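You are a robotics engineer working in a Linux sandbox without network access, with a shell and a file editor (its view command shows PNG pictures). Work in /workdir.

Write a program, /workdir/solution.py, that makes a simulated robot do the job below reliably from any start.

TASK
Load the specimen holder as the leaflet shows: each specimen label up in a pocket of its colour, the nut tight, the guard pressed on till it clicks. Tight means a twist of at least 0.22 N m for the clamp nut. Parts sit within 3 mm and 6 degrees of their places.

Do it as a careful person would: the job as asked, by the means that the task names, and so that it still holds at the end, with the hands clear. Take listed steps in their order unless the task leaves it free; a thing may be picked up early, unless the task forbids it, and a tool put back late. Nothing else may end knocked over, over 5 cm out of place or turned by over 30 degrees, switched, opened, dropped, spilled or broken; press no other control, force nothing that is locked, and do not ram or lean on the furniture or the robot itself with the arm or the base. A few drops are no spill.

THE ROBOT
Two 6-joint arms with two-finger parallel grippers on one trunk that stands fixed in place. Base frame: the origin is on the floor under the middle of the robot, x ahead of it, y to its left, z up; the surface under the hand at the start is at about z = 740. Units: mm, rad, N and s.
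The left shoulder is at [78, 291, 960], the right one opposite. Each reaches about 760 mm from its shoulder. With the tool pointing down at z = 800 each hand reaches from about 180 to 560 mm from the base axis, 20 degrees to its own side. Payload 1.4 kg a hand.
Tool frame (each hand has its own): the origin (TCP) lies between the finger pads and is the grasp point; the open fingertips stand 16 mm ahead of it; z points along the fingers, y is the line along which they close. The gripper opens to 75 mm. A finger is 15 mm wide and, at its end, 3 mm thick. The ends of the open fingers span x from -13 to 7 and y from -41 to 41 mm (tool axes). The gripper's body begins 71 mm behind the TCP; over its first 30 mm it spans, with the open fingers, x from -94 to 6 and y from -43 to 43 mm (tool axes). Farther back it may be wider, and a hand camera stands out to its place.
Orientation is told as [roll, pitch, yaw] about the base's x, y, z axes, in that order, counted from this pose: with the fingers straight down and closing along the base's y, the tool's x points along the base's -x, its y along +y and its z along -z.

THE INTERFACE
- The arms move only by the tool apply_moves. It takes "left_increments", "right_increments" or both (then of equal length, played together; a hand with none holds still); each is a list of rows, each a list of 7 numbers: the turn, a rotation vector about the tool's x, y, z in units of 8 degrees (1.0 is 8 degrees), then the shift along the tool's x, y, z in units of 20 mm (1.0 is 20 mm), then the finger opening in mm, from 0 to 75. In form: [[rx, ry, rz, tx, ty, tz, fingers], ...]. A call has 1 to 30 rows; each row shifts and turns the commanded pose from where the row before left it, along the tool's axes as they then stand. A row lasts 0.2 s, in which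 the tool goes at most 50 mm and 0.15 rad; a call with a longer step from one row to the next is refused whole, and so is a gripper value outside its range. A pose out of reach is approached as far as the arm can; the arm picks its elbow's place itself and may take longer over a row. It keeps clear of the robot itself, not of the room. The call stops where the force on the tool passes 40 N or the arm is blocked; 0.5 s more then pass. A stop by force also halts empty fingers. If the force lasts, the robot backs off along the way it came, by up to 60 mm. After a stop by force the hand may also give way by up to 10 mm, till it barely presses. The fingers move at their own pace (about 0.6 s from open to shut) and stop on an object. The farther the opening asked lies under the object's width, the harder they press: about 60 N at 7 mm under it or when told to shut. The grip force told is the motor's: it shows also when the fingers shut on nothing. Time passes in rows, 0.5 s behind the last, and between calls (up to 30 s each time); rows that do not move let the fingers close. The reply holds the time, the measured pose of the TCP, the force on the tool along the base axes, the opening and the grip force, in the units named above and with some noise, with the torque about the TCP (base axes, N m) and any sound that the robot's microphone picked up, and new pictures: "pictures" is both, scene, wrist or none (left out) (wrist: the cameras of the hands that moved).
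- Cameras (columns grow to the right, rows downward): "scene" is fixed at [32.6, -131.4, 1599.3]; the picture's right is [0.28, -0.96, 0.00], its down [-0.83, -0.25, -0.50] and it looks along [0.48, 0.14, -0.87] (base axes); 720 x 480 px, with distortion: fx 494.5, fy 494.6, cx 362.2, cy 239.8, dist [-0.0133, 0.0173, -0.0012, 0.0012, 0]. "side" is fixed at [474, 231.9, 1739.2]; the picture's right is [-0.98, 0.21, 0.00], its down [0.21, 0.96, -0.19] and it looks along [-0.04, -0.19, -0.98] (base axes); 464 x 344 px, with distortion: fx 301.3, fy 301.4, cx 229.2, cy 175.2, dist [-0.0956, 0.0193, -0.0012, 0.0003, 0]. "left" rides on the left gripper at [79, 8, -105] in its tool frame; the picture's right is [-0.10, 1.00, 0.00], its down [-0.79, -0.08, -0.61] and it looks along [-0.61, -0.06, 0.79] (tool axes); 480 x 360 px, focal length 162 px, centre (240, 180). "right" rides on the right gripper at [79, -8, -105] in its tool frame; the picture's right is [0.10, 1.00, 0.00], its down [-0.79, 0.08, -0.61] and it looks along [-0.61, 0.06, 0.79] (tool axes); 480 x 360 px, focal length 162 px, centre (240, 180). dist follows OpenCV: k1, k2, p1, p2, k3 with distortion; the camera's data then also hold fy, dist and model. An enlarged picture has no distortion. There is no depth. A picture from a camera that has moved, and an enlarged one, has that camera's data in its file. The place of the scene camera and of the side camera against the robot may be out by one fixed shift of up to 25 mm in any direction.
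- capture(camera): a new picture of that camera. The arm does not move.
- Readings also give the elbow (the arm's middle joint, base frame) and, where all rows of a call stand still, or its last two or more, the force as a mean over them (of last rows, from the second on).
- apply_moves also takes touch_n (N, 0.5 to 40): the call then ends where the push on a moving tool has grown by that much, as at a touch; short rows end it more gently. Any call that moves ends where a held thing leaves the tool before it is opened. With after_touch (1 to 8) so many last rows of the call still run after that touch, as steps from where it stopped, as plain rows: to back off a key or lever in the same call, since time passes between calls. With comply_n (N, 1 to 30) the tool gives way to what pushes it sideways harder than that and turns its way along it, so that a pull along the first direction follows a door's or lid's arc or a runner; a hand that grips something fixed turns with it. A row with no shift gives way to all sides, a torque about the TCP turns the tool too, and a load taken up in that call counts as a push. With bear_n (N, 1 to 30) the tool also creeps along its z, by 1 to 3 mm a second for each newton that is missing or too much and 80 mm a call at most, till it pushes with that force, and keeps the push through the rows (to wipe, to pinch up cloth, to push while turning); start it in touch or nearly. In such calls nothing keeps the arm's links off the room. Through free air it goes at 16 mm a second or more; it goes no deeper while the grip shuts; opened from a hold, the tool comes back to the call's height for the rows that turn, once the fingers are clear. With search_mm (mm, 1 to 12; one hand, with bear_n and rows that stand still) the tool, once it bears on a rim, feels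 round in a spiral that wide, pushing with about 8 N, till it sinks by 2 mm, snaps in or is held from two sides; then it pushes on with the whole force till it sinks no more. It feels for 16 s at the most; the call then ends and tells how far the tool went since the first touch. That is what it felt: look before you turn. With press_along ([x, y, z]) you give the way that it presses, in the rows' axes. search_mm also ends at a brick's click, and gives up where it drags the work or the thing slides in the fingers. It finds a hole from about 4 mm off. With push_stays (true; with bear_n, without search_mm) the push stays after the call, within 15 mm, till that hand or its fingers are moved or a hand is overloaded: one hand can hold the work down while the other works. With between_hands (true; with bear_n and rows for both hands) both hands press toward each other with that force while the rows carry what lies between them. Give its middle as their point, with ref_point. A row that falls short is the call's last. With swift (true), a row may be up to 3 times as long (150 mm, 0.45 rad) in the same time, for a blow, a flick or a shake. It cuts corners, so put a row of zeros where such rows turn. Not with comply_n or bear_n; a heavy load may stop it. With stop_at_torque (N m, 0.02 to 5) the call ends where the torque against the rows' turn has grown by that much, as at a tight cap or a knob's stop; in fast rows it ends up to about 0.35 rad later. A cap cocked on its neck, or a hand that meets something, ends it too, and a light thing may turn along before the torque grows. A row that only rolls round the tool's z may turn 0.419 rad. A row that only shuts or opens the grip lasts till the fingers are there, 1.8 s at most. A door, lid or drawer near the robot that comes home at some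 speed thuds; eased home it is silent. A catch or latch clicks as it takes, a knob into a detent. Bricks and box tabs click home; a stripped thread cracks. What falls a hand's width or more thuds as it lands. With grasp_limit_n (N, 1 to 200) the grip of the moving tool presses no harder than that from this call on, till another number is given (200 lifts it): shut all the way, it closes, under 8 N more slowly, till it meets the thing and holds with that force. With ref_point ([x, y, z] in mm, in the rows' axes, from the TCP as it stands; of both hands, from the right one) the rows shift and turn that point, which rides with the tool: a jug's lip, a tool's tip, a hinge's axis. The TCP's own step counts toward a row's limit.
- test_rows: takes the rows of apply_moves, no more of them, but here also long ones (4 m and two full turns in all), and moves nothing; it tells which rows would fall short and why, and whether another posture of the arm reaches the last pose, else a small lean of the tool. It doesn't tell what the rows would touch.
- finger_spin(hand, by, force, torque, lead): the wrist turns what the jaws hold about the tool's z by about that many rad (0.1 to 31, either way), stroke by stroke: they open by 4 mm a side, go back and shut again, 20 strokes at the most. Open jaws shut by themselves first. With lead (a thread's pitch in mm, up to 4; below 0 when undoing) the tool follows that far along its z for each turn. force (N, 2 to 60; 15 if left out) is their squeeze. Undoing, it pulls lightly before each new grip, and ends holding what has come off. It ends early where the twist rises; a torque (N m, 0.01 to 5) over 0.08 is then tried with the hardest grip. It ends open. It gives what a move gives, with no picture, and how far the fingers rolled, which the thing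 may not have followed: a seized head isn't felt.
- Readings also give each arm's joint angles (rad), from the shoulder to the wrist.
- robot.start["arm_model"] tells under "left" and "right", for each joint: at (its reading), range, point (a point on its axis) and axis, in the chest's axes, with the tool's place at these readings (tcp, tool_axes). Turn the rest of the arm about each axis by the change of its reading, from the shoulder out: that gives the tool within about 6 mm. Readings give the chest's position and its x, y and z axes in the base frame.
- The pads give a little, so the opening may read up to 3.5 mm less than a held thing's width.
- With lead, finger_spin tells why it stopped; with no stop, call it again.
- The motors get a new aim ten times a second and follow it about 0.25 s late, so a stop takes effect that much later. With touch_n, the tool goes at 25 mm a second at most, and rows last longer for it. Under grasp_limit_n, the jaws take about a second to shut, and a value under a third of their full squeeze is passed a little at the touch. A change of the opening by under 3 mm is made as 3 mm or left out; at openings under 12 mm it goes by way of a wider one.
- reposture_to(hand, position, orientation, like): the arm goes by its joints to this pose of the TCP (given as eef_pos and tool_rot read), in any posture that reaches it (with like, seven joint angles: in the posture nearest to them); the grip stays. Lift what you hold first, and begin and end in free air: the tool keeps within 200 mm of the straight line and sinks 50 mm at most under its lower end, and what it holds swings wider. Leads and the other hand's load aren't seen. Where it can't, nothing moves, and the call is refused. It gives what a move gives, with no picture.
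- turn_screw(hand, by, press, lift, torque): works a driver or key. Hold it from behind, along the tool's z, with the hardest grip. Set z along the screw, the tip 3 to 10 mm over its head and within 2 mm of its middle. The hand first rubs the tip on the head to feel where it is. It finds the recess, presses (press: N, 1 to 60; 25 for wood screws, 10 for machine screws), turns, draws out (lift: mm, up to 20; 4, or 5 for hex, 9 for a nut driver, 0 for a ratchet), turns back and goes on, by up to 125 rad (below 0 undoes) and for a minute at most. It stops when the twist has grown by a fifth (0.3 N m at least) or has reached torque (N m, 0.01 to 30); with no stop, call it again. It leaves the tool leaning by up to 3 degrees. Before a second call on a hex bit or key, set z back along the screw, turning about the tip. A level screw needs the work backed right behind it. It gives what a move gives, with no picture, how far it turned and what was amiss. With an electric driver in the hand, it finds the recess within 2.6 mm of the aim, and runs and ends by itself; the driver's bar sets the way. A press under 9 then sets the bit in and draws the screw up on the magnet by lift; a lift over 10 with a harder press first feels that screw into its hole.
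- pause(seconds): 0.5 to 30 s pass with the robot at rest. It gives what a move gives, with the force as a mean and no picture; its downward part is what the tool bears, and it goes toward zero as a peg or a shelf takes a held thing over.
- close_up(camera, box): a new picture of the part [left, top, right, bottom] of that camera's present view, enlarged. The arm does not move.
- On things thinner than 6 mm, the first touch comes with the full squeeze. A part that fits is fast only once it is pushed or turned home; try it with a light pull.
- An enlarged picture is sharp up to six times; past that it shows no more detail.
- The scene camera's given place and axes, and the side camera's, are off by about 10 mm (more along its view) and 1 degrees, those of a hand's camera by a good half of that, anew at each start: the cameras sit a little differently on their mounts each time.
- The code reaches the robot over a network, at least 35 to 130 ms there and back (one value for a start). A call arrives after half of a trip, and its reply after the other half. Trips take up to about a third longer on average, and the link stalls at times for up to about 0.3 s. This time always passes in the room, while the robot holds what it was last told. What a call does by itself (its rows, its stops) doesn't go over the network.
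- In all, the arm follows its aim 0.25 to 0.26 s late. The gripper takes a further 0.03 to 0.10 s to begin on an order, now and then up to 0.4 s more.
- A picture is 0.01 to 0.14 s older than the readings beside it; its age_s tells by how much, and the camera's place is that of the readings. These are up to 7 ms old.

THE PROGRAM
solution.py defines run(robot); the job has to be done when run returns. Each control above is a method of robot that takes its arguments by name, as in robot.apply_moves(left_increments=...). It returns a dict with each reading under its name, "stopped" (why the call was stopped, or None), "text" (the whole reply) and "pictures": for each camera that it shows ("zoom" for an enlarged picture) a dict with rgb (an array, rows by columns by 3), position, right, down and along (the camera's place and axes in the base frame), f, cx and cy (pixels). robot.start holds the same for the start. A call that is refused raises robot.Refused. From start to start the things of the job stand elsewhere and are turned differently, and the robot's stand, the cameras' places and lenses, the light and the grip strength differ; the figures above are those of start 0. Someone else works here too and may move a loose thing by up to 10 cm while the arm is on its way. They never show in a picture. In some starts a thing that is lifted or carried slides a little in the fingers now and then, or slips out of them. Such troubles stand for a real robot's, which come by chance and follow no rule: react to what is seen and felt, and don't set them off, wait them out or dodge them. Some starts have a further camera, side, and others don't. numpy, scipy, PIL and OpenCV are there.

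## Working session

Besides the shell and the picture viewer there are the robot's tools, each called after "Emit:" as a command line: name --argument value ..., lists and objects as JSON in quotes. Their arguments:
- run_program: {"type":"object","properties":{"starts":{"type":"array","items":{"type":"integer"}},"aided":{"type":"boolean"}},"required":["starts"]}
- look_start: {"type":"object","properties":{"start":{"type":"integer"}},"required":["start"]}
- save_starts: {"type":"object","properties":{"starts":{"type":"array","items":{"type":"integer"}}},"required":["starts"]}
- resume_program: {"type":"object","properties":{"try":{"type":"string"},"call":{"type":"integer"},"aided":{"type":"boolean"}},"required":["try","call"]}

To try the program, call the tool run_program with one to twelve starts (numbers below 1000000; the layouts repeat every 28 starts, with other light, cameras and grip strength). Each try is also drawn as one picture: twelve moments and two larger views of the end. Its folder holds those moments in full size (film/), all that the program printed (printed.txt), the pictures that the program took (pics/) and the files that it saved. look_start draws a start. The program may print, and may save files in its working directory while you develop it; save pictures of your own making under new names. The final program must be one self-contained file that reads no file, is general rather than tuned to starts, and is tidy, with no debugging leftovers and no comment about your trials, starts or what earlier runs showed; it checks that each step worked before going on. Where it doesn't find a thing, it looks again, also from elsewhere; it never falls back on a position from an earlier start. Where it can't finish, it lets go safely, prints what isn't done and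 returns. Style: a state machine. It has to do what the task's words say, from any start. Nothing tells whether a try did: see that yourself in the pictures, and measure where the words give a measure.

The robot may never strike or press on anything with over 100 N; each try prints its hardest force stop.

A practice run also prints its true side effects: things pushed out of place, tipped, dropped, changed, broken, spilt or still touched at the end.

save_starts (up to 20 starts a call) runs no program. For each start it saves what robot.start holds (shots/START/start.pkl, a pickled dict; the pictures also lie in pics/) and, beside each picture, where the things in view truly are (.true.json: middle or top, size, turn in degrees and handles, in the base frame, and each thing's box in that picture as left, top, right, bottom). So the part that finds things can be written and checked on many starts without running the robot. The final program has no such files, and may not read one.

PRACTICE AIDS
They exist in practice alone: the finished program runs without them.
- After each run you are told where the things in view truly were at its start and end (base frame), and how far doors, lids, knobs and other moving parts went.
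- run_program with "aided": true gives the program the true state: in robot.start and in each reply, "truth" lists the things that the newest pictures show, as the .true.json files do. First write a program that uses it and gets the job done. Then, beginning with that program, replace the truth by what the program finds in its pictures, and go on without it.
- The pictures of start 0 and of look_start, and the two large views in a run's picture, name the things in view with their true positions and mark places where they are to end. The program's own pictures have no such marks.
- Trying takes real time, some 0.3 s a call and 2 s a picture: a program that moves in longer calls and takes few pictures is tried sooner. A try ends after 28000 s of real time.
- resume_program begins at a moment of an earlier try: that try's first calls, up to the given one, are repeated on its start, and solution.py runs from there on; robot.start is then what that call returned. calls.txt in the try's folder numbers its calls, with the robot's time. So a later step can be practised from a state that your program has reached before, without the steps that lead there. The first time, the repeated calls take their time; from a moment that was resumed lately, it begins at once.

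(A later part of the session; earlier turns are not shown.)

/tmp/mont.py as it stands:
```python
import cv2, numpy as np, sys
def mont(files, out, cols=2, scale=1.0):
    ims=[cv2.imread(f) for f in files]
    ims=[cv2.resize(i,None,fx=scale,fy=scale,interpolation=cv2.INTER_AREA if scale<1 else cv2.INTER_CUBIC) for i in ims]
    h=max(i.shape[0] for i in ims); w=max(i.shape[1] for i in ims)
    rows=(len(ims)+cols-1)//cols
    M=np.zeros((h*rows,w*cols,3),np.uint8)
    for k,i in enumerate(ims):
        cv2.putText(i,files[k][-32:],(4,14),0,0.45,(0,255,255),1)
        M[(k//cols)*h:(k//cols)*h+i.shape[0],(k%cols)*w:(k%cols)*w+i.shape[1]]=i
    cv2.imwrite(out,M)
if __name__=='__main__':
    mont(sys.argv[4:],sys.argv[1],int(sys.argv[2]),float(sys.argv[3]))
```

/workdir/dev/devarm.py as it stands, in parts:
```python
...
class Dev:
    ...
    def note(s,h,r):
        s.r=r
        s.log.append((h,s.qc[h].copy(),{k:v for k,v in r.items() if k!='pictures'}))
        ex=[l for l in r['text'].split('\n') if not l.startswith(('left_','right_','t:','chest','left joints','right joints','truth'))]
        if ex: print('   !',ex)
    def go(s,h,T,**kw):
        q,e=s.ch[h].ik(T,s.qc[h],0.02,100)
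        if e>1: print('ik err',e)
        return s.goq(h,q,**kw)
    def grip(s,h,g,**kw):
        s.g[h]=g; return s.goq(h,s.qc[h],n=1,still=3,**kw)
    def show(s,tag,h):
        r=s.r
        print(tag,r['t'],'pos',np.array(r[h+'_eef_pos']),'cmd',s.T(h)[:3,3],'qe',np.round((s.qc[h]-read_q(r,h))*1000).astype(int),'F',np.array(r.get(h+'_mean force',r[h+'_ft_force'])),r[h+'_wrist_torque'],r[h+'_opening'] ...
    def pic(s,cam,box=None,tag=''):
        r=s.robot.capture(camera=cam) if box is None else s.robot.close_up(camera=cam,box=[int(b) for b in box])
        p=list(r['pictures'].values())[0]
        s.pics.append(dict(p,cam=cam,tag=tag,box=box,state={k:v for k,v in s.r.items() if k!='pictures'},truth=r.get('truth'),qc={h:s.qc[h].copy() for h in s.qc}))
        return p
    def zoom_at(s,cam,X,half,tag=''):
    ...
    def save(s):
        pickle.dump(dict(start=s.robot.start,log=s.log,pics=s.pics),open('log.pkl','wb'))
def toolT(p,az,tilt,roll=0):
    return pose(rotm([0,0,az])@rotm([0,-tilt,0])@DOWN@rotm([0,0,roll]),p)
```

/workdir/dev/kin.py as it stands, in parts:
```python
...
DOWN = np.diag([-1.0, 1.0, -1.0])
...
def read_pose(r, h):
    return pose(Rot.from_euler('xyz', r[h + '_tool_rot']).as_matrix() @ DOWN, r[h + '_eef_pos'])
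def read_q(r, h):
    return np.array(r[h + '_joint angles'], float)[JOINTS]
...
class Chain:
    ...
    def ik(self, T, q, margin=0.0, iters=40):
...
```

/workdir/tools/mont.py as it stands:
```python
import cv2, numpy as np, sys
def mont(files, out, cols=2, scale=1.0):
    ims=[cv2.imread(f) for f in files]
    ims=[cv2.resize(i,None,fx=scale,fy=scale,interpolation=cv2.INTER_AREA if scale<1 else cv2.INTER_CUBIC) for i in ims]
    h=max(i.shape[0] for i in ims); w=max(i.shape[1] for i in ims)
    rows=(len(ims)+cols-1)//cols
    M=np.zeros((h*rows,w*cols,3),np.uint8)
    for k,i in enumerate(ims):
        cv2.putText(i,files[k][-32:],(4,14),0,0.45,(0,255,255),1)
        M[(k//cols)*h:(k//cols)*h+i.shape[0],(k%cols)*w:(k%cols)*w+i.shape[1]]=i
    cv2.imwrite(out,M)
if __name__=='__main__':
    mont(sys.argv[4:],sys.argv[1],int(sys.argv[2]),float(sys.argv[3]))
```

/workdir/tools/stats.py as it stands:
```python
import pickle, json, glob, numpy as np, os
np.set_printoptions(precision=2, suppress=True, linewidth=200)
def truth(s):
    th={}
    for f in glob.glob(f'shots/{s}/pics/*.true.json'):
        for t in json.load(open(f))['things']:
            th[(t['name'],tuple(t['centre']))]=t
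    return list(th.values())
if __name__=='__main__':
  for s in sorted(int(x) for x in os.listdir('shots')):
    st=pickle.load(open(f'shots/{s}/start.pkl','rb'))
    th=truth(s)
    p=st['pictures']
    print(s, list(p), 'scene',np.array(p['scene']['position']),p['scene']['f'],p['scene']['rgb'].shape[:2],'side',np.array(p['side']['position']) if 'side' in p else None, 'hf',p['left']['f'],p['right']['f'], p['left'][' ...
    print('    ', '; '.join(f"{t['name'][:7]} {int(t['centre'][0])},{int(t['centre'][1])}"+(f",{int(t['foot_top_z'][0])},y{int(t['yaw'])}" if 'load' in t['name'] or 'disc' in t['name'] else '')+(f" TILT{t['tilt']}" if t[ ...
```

```bash
cd /workdir; grep -v '^left_\|^right_\|^chest\|^t:' $(ls -d runs/* | tail -1)/printed.txt
```

```text
above 7.0 pos [ 460.5 -213.6  859.2] cmd [ 460. -215.  850.] qe [ -5  19   8 -19  -9 -19] F [0.5 0.6 2. ] [-0.03, 0.1, -0.08] 0.0 46.1 None
z790 8.8 pos [ 460.6 -213.4  799.5] cmd [ 460. -215.  790.] qe [ -5  23   4 -21  -9 -17] F [0.1 0.8 2.3] [-0.01, 0.09, -0.05] 0.0 46.0 None
z780 10.2 pos [ 462.3 -213.4  790.3] cmd [ 460. -215.  780.] qe [ -5  26   7 -19  -9 -17] F [0.1 0.3 2.6] [-0.03, 0.08, -0.06] 0.0 46.2 None
z770 11.6 pos [ 463.5 -212.9  780.2] cmd [ 460. -215.  770.] qe [ -5  20  14 -21  -9 -17] F [0.4 0.3 2.5] [-0.02, 0.11, -0.08] 0.0 46.1 None
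z760 12.9 pos [ 463.3 -213.2  769.4] cmd [ 460. -215.  760.] qe [ -5  20  10 -20  -9 -17] F [0.4 0.  2.4] [-0.03, 0.08, -0.08] 0.0 46.0 None
z750 14.3 pos [ 462.8 -213.3  759.9] cmd [ 460. -215.  750.] qe [ -5  21  10 -23  -9 -15] F [0.1 0.5 2.6] [0.01, 0.07, -0.05] 0.0 46.0 None
z740 15.7 pos [ 462.6 -213.2  751.1] cmd [ 460. -215.  740.] qe [ -5  25  11 -29  -9 -15] F [-0.1  0.4  3.5] [-0.02, 0.11, -0.04] 0.0 45.9 None
z730 17.1 pos [ 462.7 -213.4  750.9] cmd [ 460. -215.  730.] qe [ -3  52  14 -58  -9 -15] F [-2.9 -0.  10.5] [-0.03, 0.07, -0.09] 0.0 45.9 None
z720 18.5 pos [ 462.6 -213.2  750.7] cmd [ 460. -215.  720.] qe [ -3  80  15 -87  -9 -15] F [-6.2 -1.4 17.8] [0.02, 0.09, -0.04] 0.0 46.5 None
z710 19.9 pos [ 463.  -213.5  750.5] cmd [ 460. -215.  710.] qe [  -3  109   15 -116   -9  -15] F [-10.5  -2.7  25.1] [0.03, -0.01, -0.07] 0.0 46.0 None
z700 21.3 pos [ 461.4 -213.8  747.1] cmd [ 460. -215.  700.] qe [  -3  128   13 -143   -7  -15] F [-14.4  -3.3  31.4] [0.12, -0.15, -0.09] 0.0 45.8 None
   ! ['stops so far: 1, the hardest at 48 N', 'stopped in row 2 (right hand): the force on the tool passed its limit at 48 N (the readings are from after the stop); the commanded pose is now the measured one']
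z680 22.3 pos [ 462.5 -209.5  751.3] cmd [ 460. -215.  680.] qe [  -6  198   11 -204    7  -19] F [-0.3  0.2  4.4] [-0.07, 0.05, 0.03] 9.9 0.2 stopped in row 2 (right hand): the force on the tool passed its limit at 48 N (the readings are from after the stop); the commanded pose is now the measured one
   ! ['stops so far: 1, the hardest at 48 N']
up 24.2 pos [ 458.2 -211.5  852.6] cmd [ 460. -215.  800.] qe [  -6   82  115 -221    3  -19] F [-0.2 -0.1 -2.8] [0.09, -0.04, 0.0] 0.0 0.1 None
   ! ['stops so far: 1, the hardest at 48 N']
touch 29.2 pos [ 465.1 -210.5  777.9] cmd [ 460. -215.  700.] qe [  -5  198   45 -235    3  -19] F [0.  0.3 2.5] [0.02, 0.1, -0.03] 0.0 0.0 None
right joints allow a turn about the tool's z of: [2.094, -2.094]
stops so far: 1, the hardest at 48 N
   ! ['stops so far: 1, the hardest at 48 N']
zero 30.4 pos [ 465.  -210.6  777.7] cmd [ 460. -215.  700.] qe [  -5  198   45 -235    3  -19] F [0.5 0.4 2.8] [0.02, 0.1, -0.01] 0.0 0.0 None
   ! ['stops so far: 1, the hardest at 48 N']
up60 32.0 pos [ 457.  -212.2  814.2] cmd [ 460. -215.  760.] qe [  -5  116   71 -210    3  -19] F [-0.4  0.2 -2.8] [0.11, -0.06, -0.02] 0.0 0.0 None
   ! ['stops so far: 1, the hardest at 48 N']
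down 33.4 pos [ 465.5 -212.5  787. ] cmd [ 460. -215.  765.] qe [ -1  51  13 -37   3 -10] F [0.1 0.8 2.6] [0.06, 0.12, -0.05] 0.0 0.0 None
   ! ['stops so far: 1, the hardest at 48 N']
bear 36.2 pos [ 468.7 -212.   750.3] cmd [ 460. -215.  765.] qe [  1 -47  -1  78   3 -10] F [-2.   0.4  7.3] [0.03, 0.05, -0.06] 0.0 0.1 None
right joints allow a turn about the tool's z of: [2.094, -2.094]
stops so far: 1, the hardest at 48 N
   ! ['stops so far: 1, the hardest at 48 N']
zero 37.4 pos [ 468.8 -212.   750.2] cmd [ 460. -215.  765.] qe [  1 -47  -1  78   3 -10] F [-7.4 -0.4 17.9] [-0.01, 0.09, -0.07] 0.0 0.1 None
   ! ['stops so far: 1, the hardest at 48 N']
bear 40.1 pos [ 468.9 -212.1  749.8] cmd [ 460. -215.  765.] qe [  2 -48   0  80   5 -10] F [-13.   -2.   27.5] [0.07, -0.17, -0.05] 0.0 0.1 None
right joints allow a turn about the tool's z of: [2.094, -2.094]
stops so far: 1, the hardest at 48 N
   ! ['stops so far: 1, the hardest at 48 N']
zero 41.3 pos [ 468.9 -212.2  749.8] cmd [ 460. -215.  765.] qe [  2 -48   0  78   7 -10] F [-14.8  -2.6  29.2] [0.06, -0.17, -0.06] 0.0 0.1 None
   ! ['stops so far: 1, the hardest at 48 N']
up60 42.9 pos [ 463.9 -213.3  753.3] cmd [ 460. -215.  825.] qe [   2 -166  -70  250    7  -10] F [ 2.9  1.2 -3.3] [0.1, -0.11, -0.08] 0.0 0.1 None
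```

```bash
cd /workdir; cat >> dev/devarm.py <<'EOF'
def truth_of(r,name):
    return [np.array(t['centre']) for t in r['truth'] if t['name']==name]
def view_pose(d,h,X,dist,elev,az_off=0,lift=15):
    """tool pose whose camera looks at X from dist, elev above the horizon, X lift degrees over the optical axis"""
    b=d.ch[h].pt[0]; az=np.arctan2(X[1]-b[1],X[0]-b[0])+np.radians(az_off)
    e=np.radians(elev); v=np.array([np.cos(az)*np.cos(e),np.sin(az)*np.cos(e),-np.sin(e)])
    T=toolT([0,0,0],az,np.radians(90-elev-37.6+lift))
    T[:3,3]=np.array(X)-dist*v-T[:3,:3]@[79,0,-105]
    return T
def resync(d,h):
    T=read_pose(d.r,h); q=read_q(d.r,h)
    e=Rot.from_matrix(T[:3,:3]@DOWN).as_euler('xyz')
    r=d.robot.reposture_to(hand=h,position=T[:3,3].tolist(),orientation=e.tolist(),like=list(d.r[h+'_joint angles']))
    d.qc[h]=d.ch[h].ik(T,q)[0]; d.note(h,r)
EOF
cat > /tmp/e.py <<'EOF'
def run(robot):
    d=Dev(robot); rad=np.radians; S=robot.start
    try:
        for h in ('left','right'):
            resync(d,h); d.show('resync',h)
        print(d.r['text'])
        h='right'
        for g in (75,50,30,10,0):
            d.grip(h,g); d.show('grip',h); d.pic(h,tag='fingers'); d.pic(h,[160,110,320,230],tag='fingers')
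        d.grip(h,75)
        d.go('left',toolT([330,250,900],rad(-20),rad(10),rad(0)))
        d.zoom_at('scene',d.r['left_eef_pos']+np.array([0,0,50]),130,'lefthand'); d.zoom_at('side',d.r['left_eef_pos']+np.array([0,0,50]),130,'lefthand')
        d.go('left',toolT([330,150,900],rad(-20),rad(10),rad(90)))
        d.zoom_at('scene',d.r['left_eef_pos']+np.array([0,0,50]),130,'lefthand'); d.zoom_at('side',d.r['left_eef_pos']+np.array([0,0,50]),130,'lefthand')
        d.go('left',toolT([330,250,900],rad(-20),rad(10),rad(0)))
        for h,name,k,half,views in (('right','clamp nut',0,30,((150,70),(150,30))),('right','black specimen',0,25,((150,70),(150,30))),('right','loading plate',0,100,((250,65),(250,35))),
              ('left','thread guard',0,25,((150,70),(150,30))),('left','pressure plate',0,60,((200,65),(200,25))),('left','holder disc',0,70,((260,40),(220,22)))):
            X=truth_of(S,name)[k]
            if name=='thread guard': d.go('right',toolT([300,-300,950],0,0))
            for dist,el in views:
                T=view_pose(d,h,X,dist,el,lift=10)
                print(name,T[:3,3])
                d.go(h,T); d.show(name,h); d.pic(h,tag=name); d.zoom_at(h,X,half,name)
        d.go('left',toolT([300,400,950],0.3,0))
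        for name,half in (('holder disc',85),('loading plate',125),('pressure plate',70),('clamp nut',60)):
            for cam in ('scene','side'): d.zoom_at(cam,truth_of(S,name)[0],half,name)
        for X in ([770,-100,900],[830,-200,900],[720,-120,790],[780,-220,790]): d.zoom_at('scene',X,60,'leaflet')
    finally:
        d.save()
EOF
cat dev/kin.py dev/devarm.py /tmp/e.py > solution.py
```

```text
(no output)
```

Emit:
run_program --starts '[0]' --aided true

```text
start 0: the program ran to its end; ended at 73 s after 75 calls; force stops 1, the hardest at 40 N; side effects: none; picture: runs/007_start0/film.png
truly, at the start (base frame, mm): loading plate middle [573.0, -61.0, 753.0], turned -127.0 degrees; holder disc middle [743.0, 151.0, 774.0], turned -124.0 degrees; black specimen middle [368.0, -256.0, 752.0], turned -120.0 degrees; green specimen middle [529.0, -286.0, 752.0], turned 58.0 degrees; red specimen middle [504.0, 122.0, 752.0], turned 43.0 degrees; black specimen middle [342.0, -158.0, 752.0], turned 136.0 degrees; green specimen middle [261.0, -76.0, 752.0], turned 118.0 degrees; red specimen middle [378.0, 16.0, 752.0], turned -1.0 degrees; pressure plate middle [584.0, 265.0, 749.0], turned 107.0 degrees; clamp nut middle [395.0, -131.0, 747.0], turned 135.0 degrees; thread guard middle [431.0, 154.0, 750.0], turned -151.0 degrees; black plug middle [206.0, -238.0, 747.0], turned 45.0 degrees; red plug middle [146.0, -151.0, 747.0], turned 45.0 degrees; blue plug middle [221.0, -296.0, 747.0], turned 45.0 degrees; rectifier middle [311.0, -431.0, 791.0], turned -135.0 degrees
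truly, at the end (base frame, mm): loading plate middle [573.0, -61.0, 753.0], turned -127.0 degrees; holder disc middle [743.0, 151.0, 774.0], turned -124.0 degrees; black specimen middle [368.0, -256.0, 752.0], turned -120.0 degrees; green specimen middle [529.0, -286.0, 752.0], turned 58.0 degrees; red specimen middle [504.0, 122.0, 752.0], turned 43.0 degrees; black specimen middle [342.0, -158.0, 752.0], turned 136.0 degrees; green specimen middle [261.0, -76.0, 752.0], turned 118.0 degrees; red specimen middle [378.0, 16.0, 752.0], turned -1.0 degrees; pressure plate middle [584.0, 265.0, 749.0], turned 107.0 degrees; clamp nut middle [395.0, -131.0, 747.0], turned 135.0 degrees; thread guard middle [431.0, 154.0, 750.0], turned -151.0 degrees; rectifier middle [311.0, -431.0, 791.0], turned -135.0 degrees; blue plug middle [221.0, -296.0, 747.0], turned 45.0 degrees; black plug middle [206.0, -238.0, 747.0], turned 45.0 degrees; hull cell middle [152.0, -562.0, 811.0], turned -135.0 degrees; wiring chart middle [315.0, -711.0, 918.0], turned -135.0 degrees
n 32.3 pos [ 383.1 -253.4  781.9] cmd [ 381.  -254.1  778.4] qe [ -5  21 -13  17 -10 -16] F [-5.7 -0.5  1.1] [-0.06, -0.09, -0.09] 75.0 0.1 None
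black specimen [ 361.1 -257.   780.7]
black specimen 35.6 pos [ 361.1 -253.2  776.9] cmd [ 361.1 -257.   780.7] qe [ -8 -24  21 -18   7  -7] F [ 5.4  2.3 -3.3] [-0.03, 0.16, -0.04] 75.0 0.1 None
loading plate [544.4 -74.3 871.1]
ik err 48.9569306018223
loading plate 41.0 pos [516.4 -86.8 867.3] cmd [506.7 -91.9 855.7] qe [ 3 -7 64 -7 14  7] F [-4.6 -2.4  0.2] [0.08, 0.0, 0.04] 75.0 0.1 None
loading plate [494.7 -97.4 839.5]
loading plate 44.2 pos [ 477.9 -104.9  815.6] cmd [494.7 -97.4 839.5] qe [  3 -36 -20 -27  14   5] F [ 3.7  1.4 -1.7] [0.03, 0.1, 0.04] 75.0 0.0 None
thread guard [443.2 149.2 776.4]
thread guard 50.5 pos [446.4 148.6 779.7] cmd [443.2 149.2 776.4] qe [  7  24 -25  28  14  14] F [-7.   3.2  0.4] [-0.12, -0.06, -0.06] 75.0 0.2 None
thread guard [424.5 156.5 778.7]
thread guard 54.3 pos [418.8 159.6 769.2] cmd [424.5 156.5 778.7] qe [  1 -26   9 -22  -2   5] F [ 4.8 -1.6 -2.5] [0.02, 0.1, 0.01] 75.0 0.1 None
pressure plate [573.7 265.7 821.8]
ik err 30.354680103143778
pressure plate 59.8 pos [558.1 262.9 795.7] cmd [563.3 266.4 811.8] qe [  -6  173 -421  223    4   10] F [ 0.7 -0.5 -0.8] [-0.05, -0.05, -0.01] 75.0 0.1 None
pressure plate [529.4 268.7 798.1]
ik err 338.069286002998
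   ! ['stops so far: 1', 'stopped in row 9 (left hand): the arm was blocked (hand on something outside); the commanded pose is now the measured one']
pressure plate 62.3 pos [546.4 262.8 752.1] cmd [409.2 276.7 575.7] qe [ -10  648 -425  245    0    9] F [-7.8  0.7 -0.1] [-0.01, -0.04, -0.01] 75.0 0.1 stopped in row 9 (left hand): the arm was blocked (hand on something outside); the commanded pose is now the measured one
holder disc [658.9 169.4 874.2]
ik err 41.14668252727897
   ! ['stops so far: 1']
holder disc 66.2 pos [ 608.3  175.  1092.7] cmd [621.4 177.5 863.3] qe [ -24  708 -596  319  -45   19] F [ 8.5 -1.3  5.3] [-0.04, 0.11, -0.01] 75.0 0.1 None
holder disc [669.  167.2 827.7]
ik err 226.88581056346186
   ! ['stops so far: 1']
holder disc 68.8 pos [612.5 178.4 917.7] cmd [545.1 194.2 697. ] qe [ -17  692 -547  318  -47   19] F [-8.2  1.4 -2.7] [-0.06, -0.08, 0.01] 75.0 0.1 None
ik err 396.31210072182205
   ! ['stops so far: 2, the hardest at 40 N', 'stopped in row 11 (left hand): the force on the tool passed its limit at 40 N (the readings are from after the stop); the commanded pose is now the measured one']
```

```bash
cd /workdir; R=$(ls -d runs/* | tail -1); grep -v '^left_\|^right_\|^chest\|^t:' $R/printed.txt | cut -c1-250; ls $R/pics/*.png | tr '\n' ' ' | sed "s#$R/pics/##g"
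```

```text
resync 0.8 pos [298.5 151.6 978.2] cmd [298.3 151.5 978.2] qe [ 1  0 -1  1  0  1] F [-0.5  0.3 -0.1] [0.01, -0.01, -0.02] 75.0 0.0 None
resync 1.6 pos [ 306.  -135.6  957.8] cmd [ 306.  -135.6  957.8] qe [-1 -1  2  0  0  0] F [0.4 0.4 0.4] [-0.03, -0.03, 0.0] 75.0 0.0 None
grip 3.0 pos [ 306.  -135.6  957.8] cmd [ 306.  -135.6  957.8] qe [-1 -1  2  0  0  0] F [-0.   0.  -0.1] [-0.02, 0.03, 0.02] 75.0 0.0 None
grip 4.7 pos [ 306.  -135.6  957.8] cmd [ 306.  -135.6  957.8] qe [-1 -1  2  0  0  0] F [-0.  -0.1 -0.1] [0.0, -0.01, 0.01] 49.9 0.0 None
grip 6.4 pos [ 306.  -135.6  957.8] cmd [ 306.  -135.6  957.8] qe [-1 -1  2  0  0  0] F [-0.  0.  0.] [-0.03, 0.03, -0.02] 29.9 0.1 None
grip 8.2 pos [ 306.  -135.6  957.8] cmd [ 306.  -135.6  957.8] qe [-1 -1  2  0  0  0] F [-0.2  0.1 -0.2] [-0.01, -0.01, -0.01] 9.9 0.2 None
grip 9.9 pos [ 306.  -135.6  957.8] cmd [ 306.  -135.6  957.8] qe [-1 -1  2  0  0  0] F [-0.1  0.1 -0.1] [0.01, -0.01, -0.01] 0.0 45.8 None
clamp nut [ 406.7 -125.1  773.4]
clamp nut 25.6 pos [ 399.  -126.5  778.4] cmd [ 406.7 -125.1  773.4] qe [ -8  19 -20 -17  -9 -17] F [-6.1 -2.5  0.8] [-0.08, 0.08, -0.02] 75.0 0.1 None
clamp nut [ 388.8 -134.1  775.7]
clamp nut 29.1 pos [ 383.4 -135.1  767.4] cmd [ 388.8 -134.1  775.7] qe [ -4 -27  14 -29  -5 -16] F [ 3.5  2.7 -2.4] [-0.02, 0.13, -0.03] 75.0 0.0 None
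black specimen [ 381.  -254.1  778.4]
black specimen 32.3 pos [ 383.1 -253.4  781.9] cmd [ 381.  -254.1  778.4] qe [ -5  21 -13  17 -10 -16] F [-5.7 -0.5  1.1] [-0.06, -0.09, -0.09] 75.0 0.1 None
black specimen [ 361.1 -257.   780.7]
black specimen 35.6 pos [ 361.1 -253.2  776.9] cmd [ 361.1 -257.   780.7] qe [ -8 -24  21 -18   7  -7] F [ 5.4  2.3 -3.3] [-0.03, 0.16, -0.04] 75.0 0.1 None
loading plate [544.4 -74.3 871.1]
ik err 48.9569306018223
loading plate 41.0 pos [516.4 -86.8 867.3] cmd [506.7 -91.9 855.7] qe [ 3 -7 64 -7 14  7] F [-4.6 -2.4  0.2] [0.08, 0.0, 0.04] 75.0 0.1 None
loading plate [494.7 -97.4 839.5]
loading plate 44.2 pos [ 477.9 -104.9  815.6] cmd [494.7 -97.4 839.5] qe [  3 -36 -20 -27  14   5] F [ 3.7  1.4 -1.7] [0.03, 0.1, 0.04] 75.0 0.0 None
thread guard [443.2 149.2 776.4]
thread guard 50.5 pos [446.4 148.6 779.7] cmd [443.2 149.2 776.4] qe [  7  24 -25  28  14  14] F [-7.   3.2  0.4] [-0.12, -0.06, -0.06] 75.0 0.2 None
thread guard [424.5 156.5 778.7]
thread guard 54.3 pos [418.8 159.6 769.2] cmd [424.5 156.5 778.7] qe [  1 -26   9 -22  -2   5] F [ 4.8 -1.6 -2.5] [0.02, 0.1, 0.01] 75.0 0.1 None
pressure plate [573.7 265.7 821.8]
ik err 30.354680103143778
pressure plate 59.8 pos [558.1 262.9 795.7] cmd [563.3 266.4 811.8] qe [  -6  173 -421  223    4   10] F [ 0.7 -0.5 -0.8] [-0.05, -0.05, -0.01] 75.0 0.1 None
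pressure plate [529.4 268.7 798.1]
ik err 338.069286002998
   ! ['stops so far: 1', 'stopped in row 9 (left hand): the arm was blocked (hand on something outside); the commanded pose is now the measured one']
pressure plate 62.3 pos [546.4 262.8 752.1] cmd [409.2 276.7 575.7] qe [ -10  648 -425  245    0    9] F [-7.8  0.7 -0.1] [-0.01, -0.04, -0.01] 75.0 0.1 stopped in row 9 (left hand): the arm was blocked (hand on something outside); the commanded pose
holder disc [658.9 169.4 874.2]
ik err 41.14668252727897
   ! ['stops so far: 1']
holder disc 66.2 pos [ 608.3  175.  1092.7] cmd [621.4 177.5 863.3] qe [ -24  708 -596  319  -45   19] F [ 8.5 -1.3  5.3] [-0.04, 0.11, -0.01] 75.0 0.1 None
holder disc [669.  167.2 827.7]
ik err 226.88581056346186
   ! ['stops so far: 1']
holder disc 68.8 pos [612.5 178.4 917.7] cmd [545.1 194.2 697. ] qe [ -17  692 -547  318  -47   19] F [-8.2  1.4 -2.7] [-0.06, -0.08, 0.01] 75.0 0.1 None
ik err 396.31210072182205
   ! ['stops so far: 2, the hardest at 40 N', 'stopped in row 11 (left hand): the force on the tool passed its limit at 40 N (the readings are from after the stop); the commanded pose is now the measured one']
000_left.png 000_right.png 000_scene.png 000_side.png 004_right.png 005_zoom.png 007_right.png 008_zoom.png 011_right.png 012_zoom.png 014_right.png 015_zoom.png 017_right.png 018_zoom.png 022_zoom.png 023_zoom.png 026_zoom.png 027_zoom.png 031_right.png 032_zoom.png 034_right.png 035_zoom.png 038_right.png 039_zoom.png 041_right.png 042_zoom.png 045_right.png 046_zoom.png 048_right.png 049_zoom.png 053_left.png 054_zoom.png 057_left.png 058_zoom.png 061_left.png 062_zoom.png 064_left.png 065_zoom.png 068_left.png 069_zoom.png 071_left.png 072_zoom.png 075_zoom.png 076_zoom.png 077_zoom.png 078_zoom.png 079_zoom.png 080_zoom.png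 081_zoom.png 082_zoom.png 083_zoom.png 084_zoom.png 085_zoom.png 086_zoom.png 
```

```bash
cd /workdir; P=runs/007_start0/pics; python3 tools/mont.py /tmp/m1.png 3 1 $P/{004_right,005_zoom,011_right,012_zoom,017_right,018_zoom}.png; python3 tools/mont.py /tmp/m2.png 2 1 $P/{022_zoom,023_zoom,026_zoom,027_zoom}.png; python3 tools/mont.py /tmp/m3.png 3 1 $P/{031_right,032_zoom,035_zoom,038_right,039_zoom,042_zoom,053_left,054_zoom,058_zoom}.png
```

```text
(no output)
```

View /tmp/m1.png

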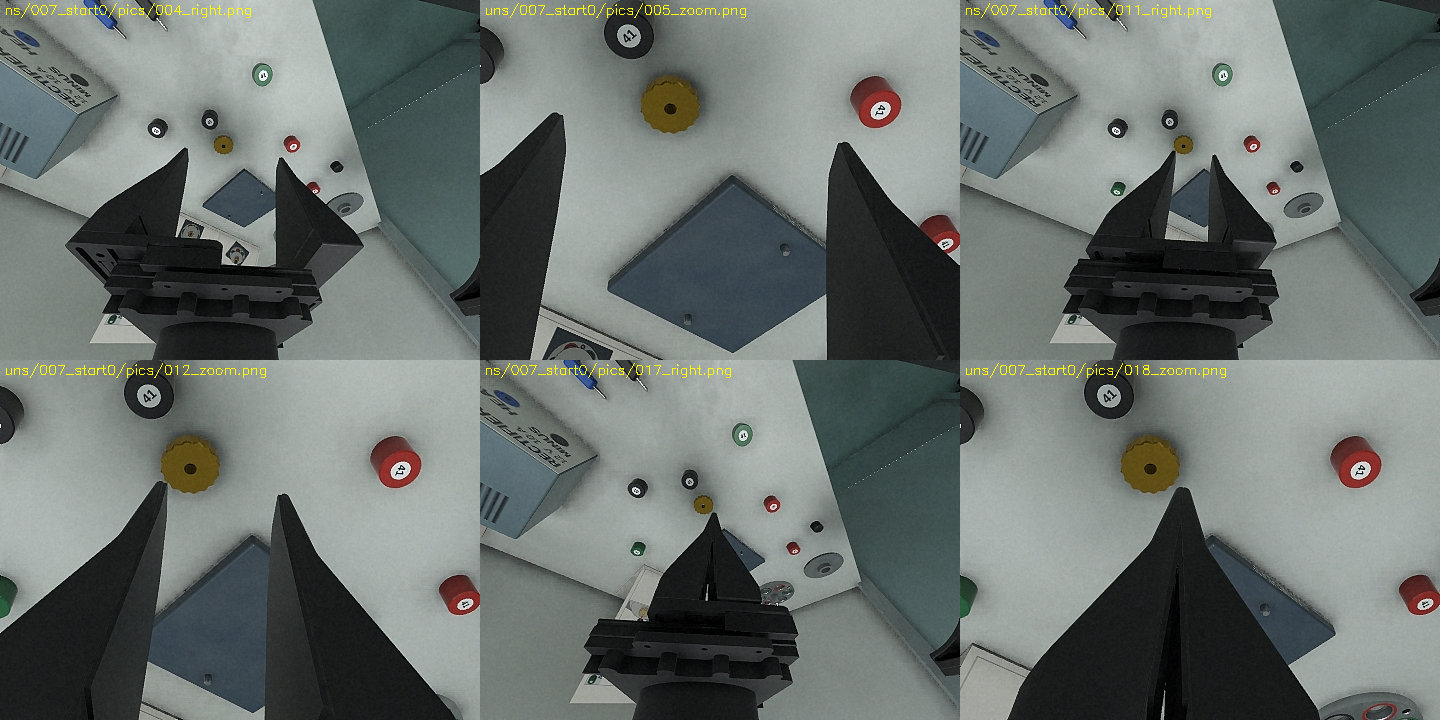

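View /tmp/m2.png

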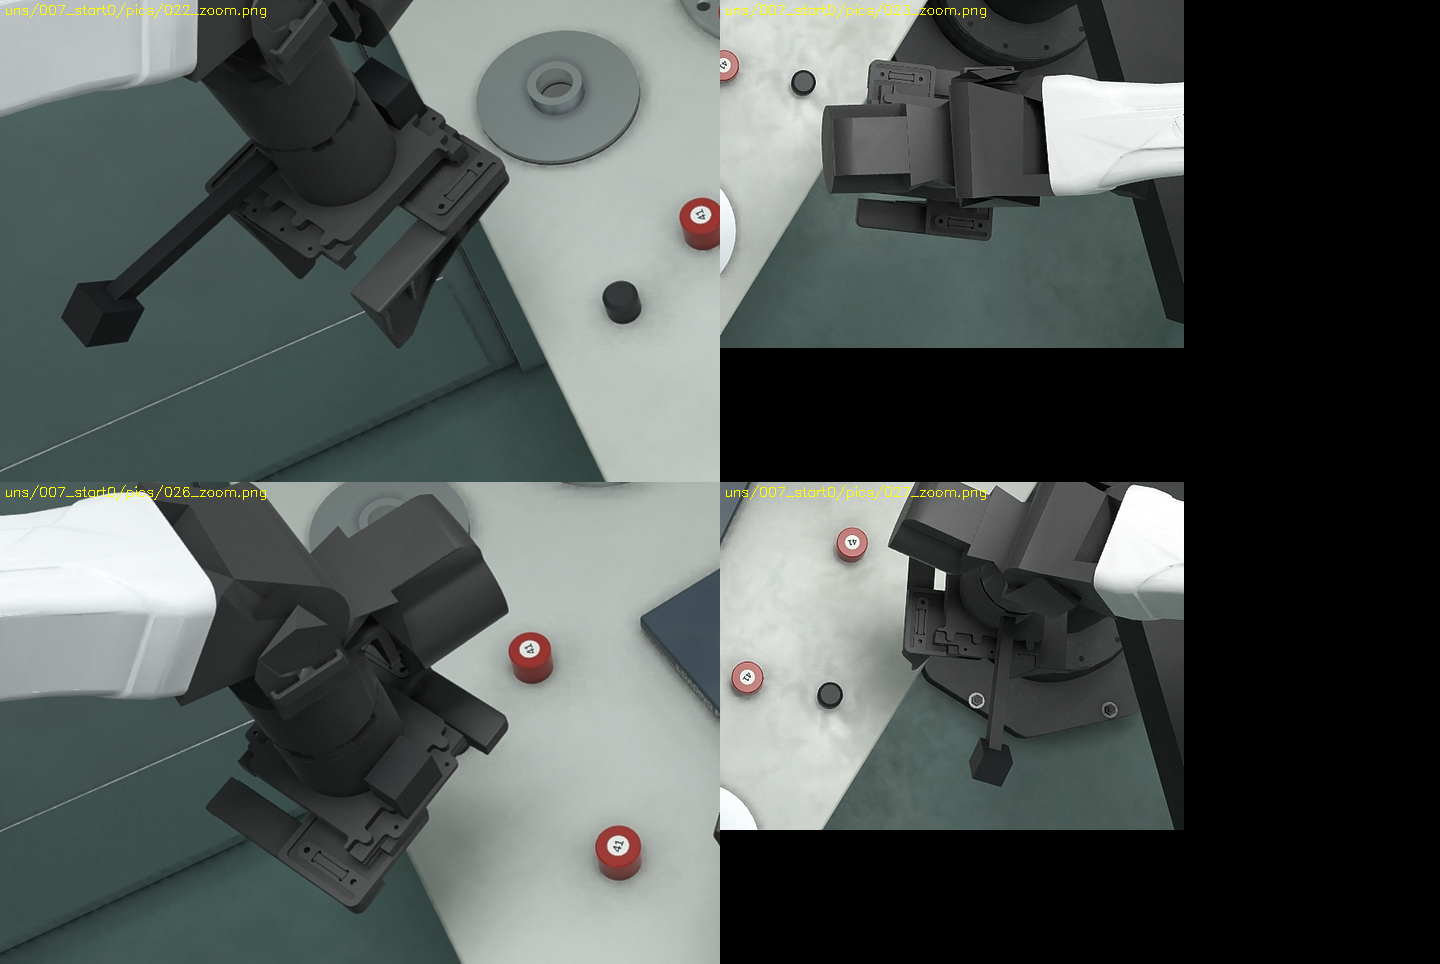

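View /tmp/m3.png

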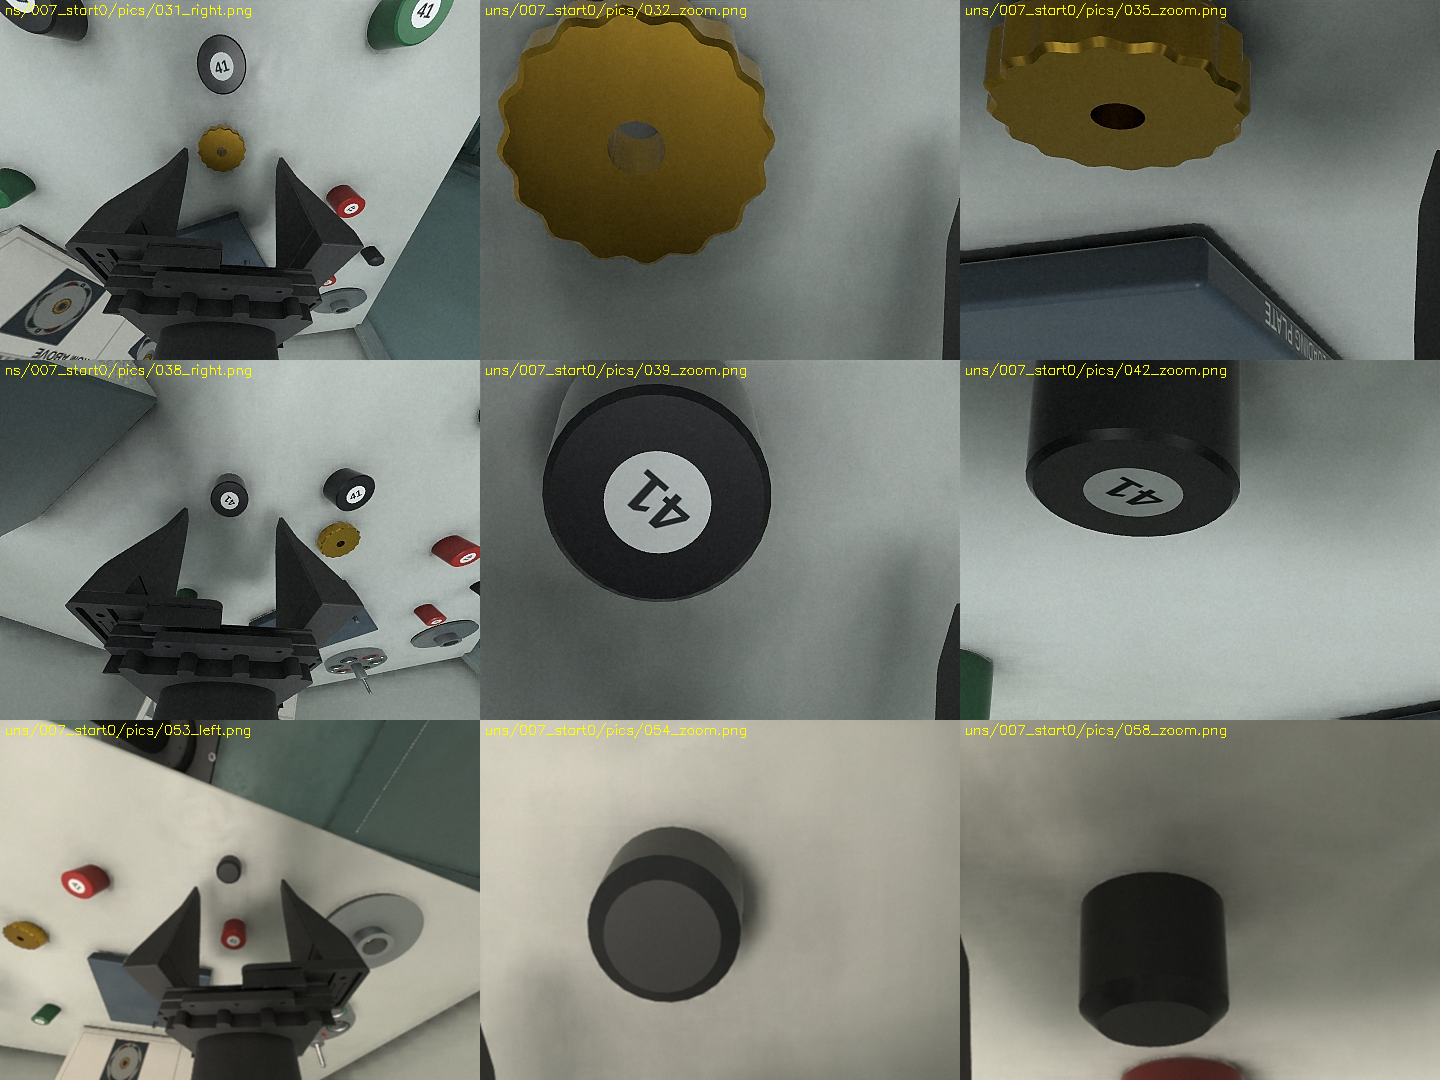

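```bash
cd /workdir; P=runs/007_start0/pics; python3 tools/mont.py /tmp/m1.png 2 1 $P/{083_zoom,084_zoom,085_zoom,086_zoom}.png; python3 tools/mont.py /tmp/m2.png 3 1 $P/{046_zoom,049_zoom,062_zoom,065_zoom,071_left,072_zoom}.png
```

```text
(no output)
```

View /tmp/m1.png

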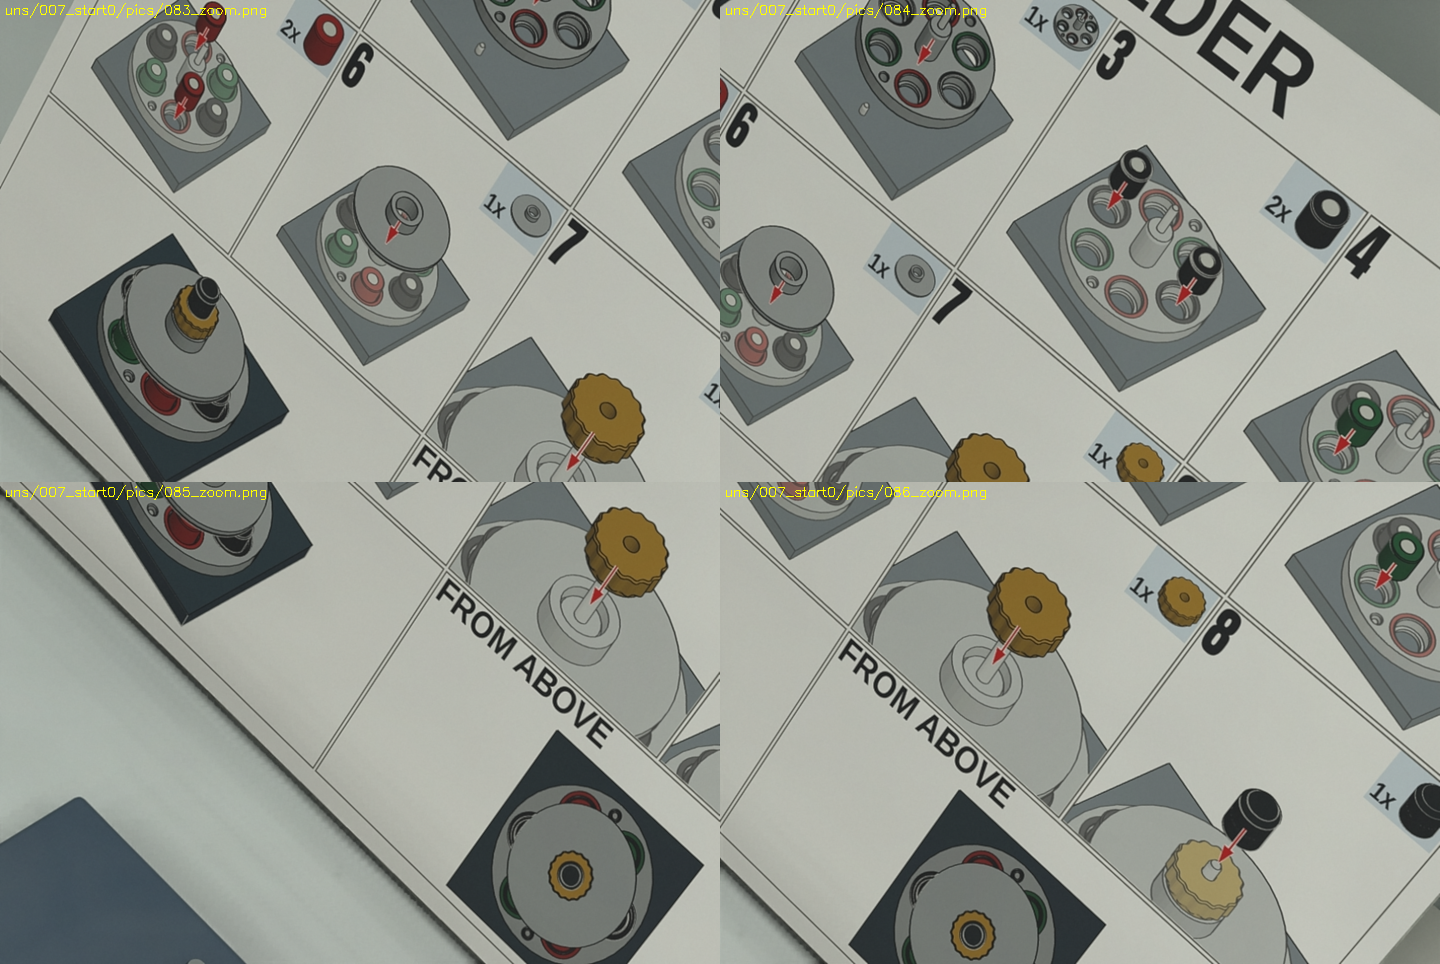

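View /tmp/m2.png

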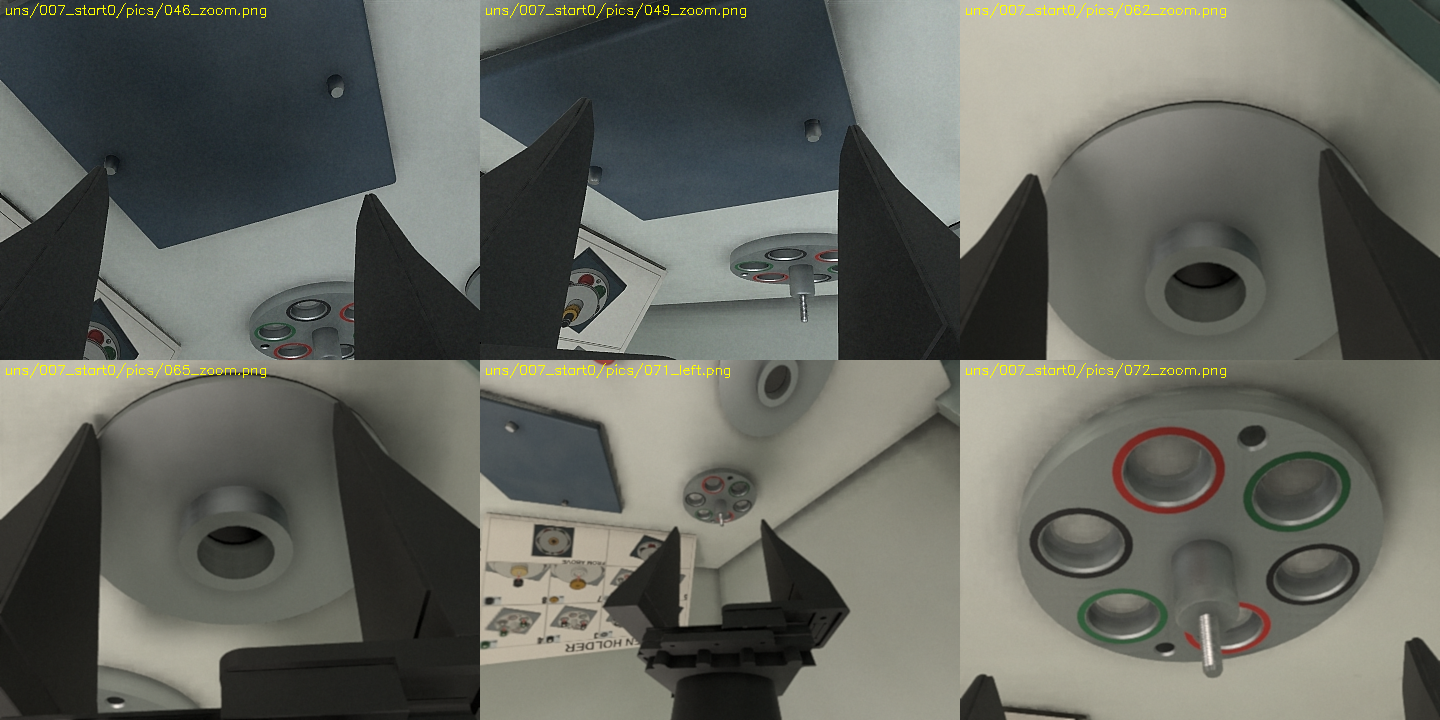

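```bash
cd /workdir; cat > /tmp/a.py <<'EOF'
import sys; sys.path.insert(0,'tools')
from stats import *
import cv2
M=np.full((1000,1400,3),255,np.uint8)
for s in range(20):
    th=truth(s)+truth(s+28)
    rec=[t for t in th if t['name']=='rectifier']
    if not rec: print(s,'no rect'); continue
    rec=rec[0]; a=np.radians(rec['yaw']+90); R=np.array([[np.cos(a),np.sin(a)],[-np.sin(a),np.cos(a)]])
    f=lambda c:R@(np.array(c[:2])-rec['centre'][:2])
    px=lambda p:(int(1100-p[1]),int(450-p[0]))
    seen=set(); out=[]
    for t in th:
        p=f(t['centre']); n=t['name']
        col={'bla':(0,0,0),'gre':(0,160,0),'red':(0,0,255),'cla':(0,180,220),'thr':(200,0,200),'hol':(120,120,120),'pre':(180,180,100),'loa':(160,60,0),'lea':(0,100,255)}.get(n[:3],(255,0,0))
        if 'plug' in n: col=(255,200,0)
        cv2.circle(M,px(p),int(t['size'][0]/2) if 'lea' not in n and 'plug' not in n else 6,col,1)
        if n in('leaflet','loading plate','holder disc','hull cell','pressure plate') and n not in seen: seen.add(n); out.append(f"{n[:4]} {p.round().astype(int)} y{(t['yaw']-rec['yaw']+180)%360-180:.0f}"+(f" {t['size']} tilt {t['tilt']}" if n=='leaflet' else ''))
    o=f([0,0]); cv2.circle(M,px(o),5,(0,0,0),-1)
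    print(s,rec['yaw'],'origin',o.round(),'; '.join(sorted(out)))
cv2.imwrite('/tmp/m1.png',M)
EOF
python3 /tmp/a.py
```

```text
0 -135.0 origin [-525.   85.] hold [-106  717] y11; load [-76 447] y8; pres [-299  685] y-118
1 -90.0 origin [-575.   35.] hold [-104  782] y-145; load [-115  470] y-1; pres [-307  608] y149
2 -90.0 origin [-625.  385.] hold [-52 671] y94; load [-120  455] y0; pres [-225  655] y0
3 -135.0 origin [-575.   86.] hold [-109  740] y91; hull [ -20 -205] y0; load [-81 450] y-178; pres [-279  600] y-79
4 no rect
5 -90.0 origin [-675.  435.] hold [-49 741] y1; load [-114  437] y28; pres [-254  780] y-93
6 -135.0 origin [-575.  185.] hold [-60 646] y-172; leaf [173 467] y4 [420.0, 193.0, 265.0] tilt 0; load [-120  455] y0; pres [-273  653] y156
7 -135.0 origin [-525.  135.] hold [-74 702] y1; load [-120  455] y0; pres [-274  681] y170
8 -135.0 origin [-575.   86.] hold [-57 665] y-74; hull [ -20 -205] y0; load [-120  455] y0; pres [-282  681] y-167
9 -135.0 origin [-525.   85.] hold [-113  730] y-60; load [-111  415] y-5; pres [-310  654] y-93
10 -135.0 origin [-575.  185.] hold [-86 734] y-141; leaf [152 532] y3 [420.0, 193.0, 265.0] tilt 0; load [-76 487] y-179; pres [-291  738] y-48
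11 -135.0 origin [-525.  135.] hold [-116  738] y153; leaf [163 462] y-4 [420.0, 193.0, 265.0] tilt 0; load [-64 485] y-2; pres [-308  682] y-11
12 -135.0 origin [-525.  185.] hold [-105  675] y-160; load [-122  408] y-3; pres [-303  670] y-85
13 -135.0 origin [-525.   85.] hold [-131  708] y-13; leaf [165 416] y2 [420.0, 193.0, 265.0] tilt 0; load [-126  462] y0; pres [-321  707] y-29
14 -135.0 origin [-525.   85.] hold [-71 675] y30; leaf [156 404] y-2 [420.0, 193.0, 265.0] tilt 0; load [-120  455] y0; pres [-270  626] y2
15 -90.0 origin [-575.  435.] hold [-69 723] y-92; leaf [153 589] y-8 [420.0, 193.0, 265.0] tilt 0; load [-124  496] y-4; pres [-272  679] y-85
16 -135.0 origin [-575.   35.] hold [-105  639] y-99; load [-98 428] y2; pres [-286  677] y163
17 -135.0 origin [-525.   85.] hold [-117  730] y54; leaf [162 450] y1 [420.0, 193.0, 265.0] tilt 0; load [-117  479] y16; pres [-303  682] y6
18 no rect
19 -90.0 origin [-525.  185.] hold [-81 729] y-41; load [-143  476] y-2; pres [-273  711] y169
```

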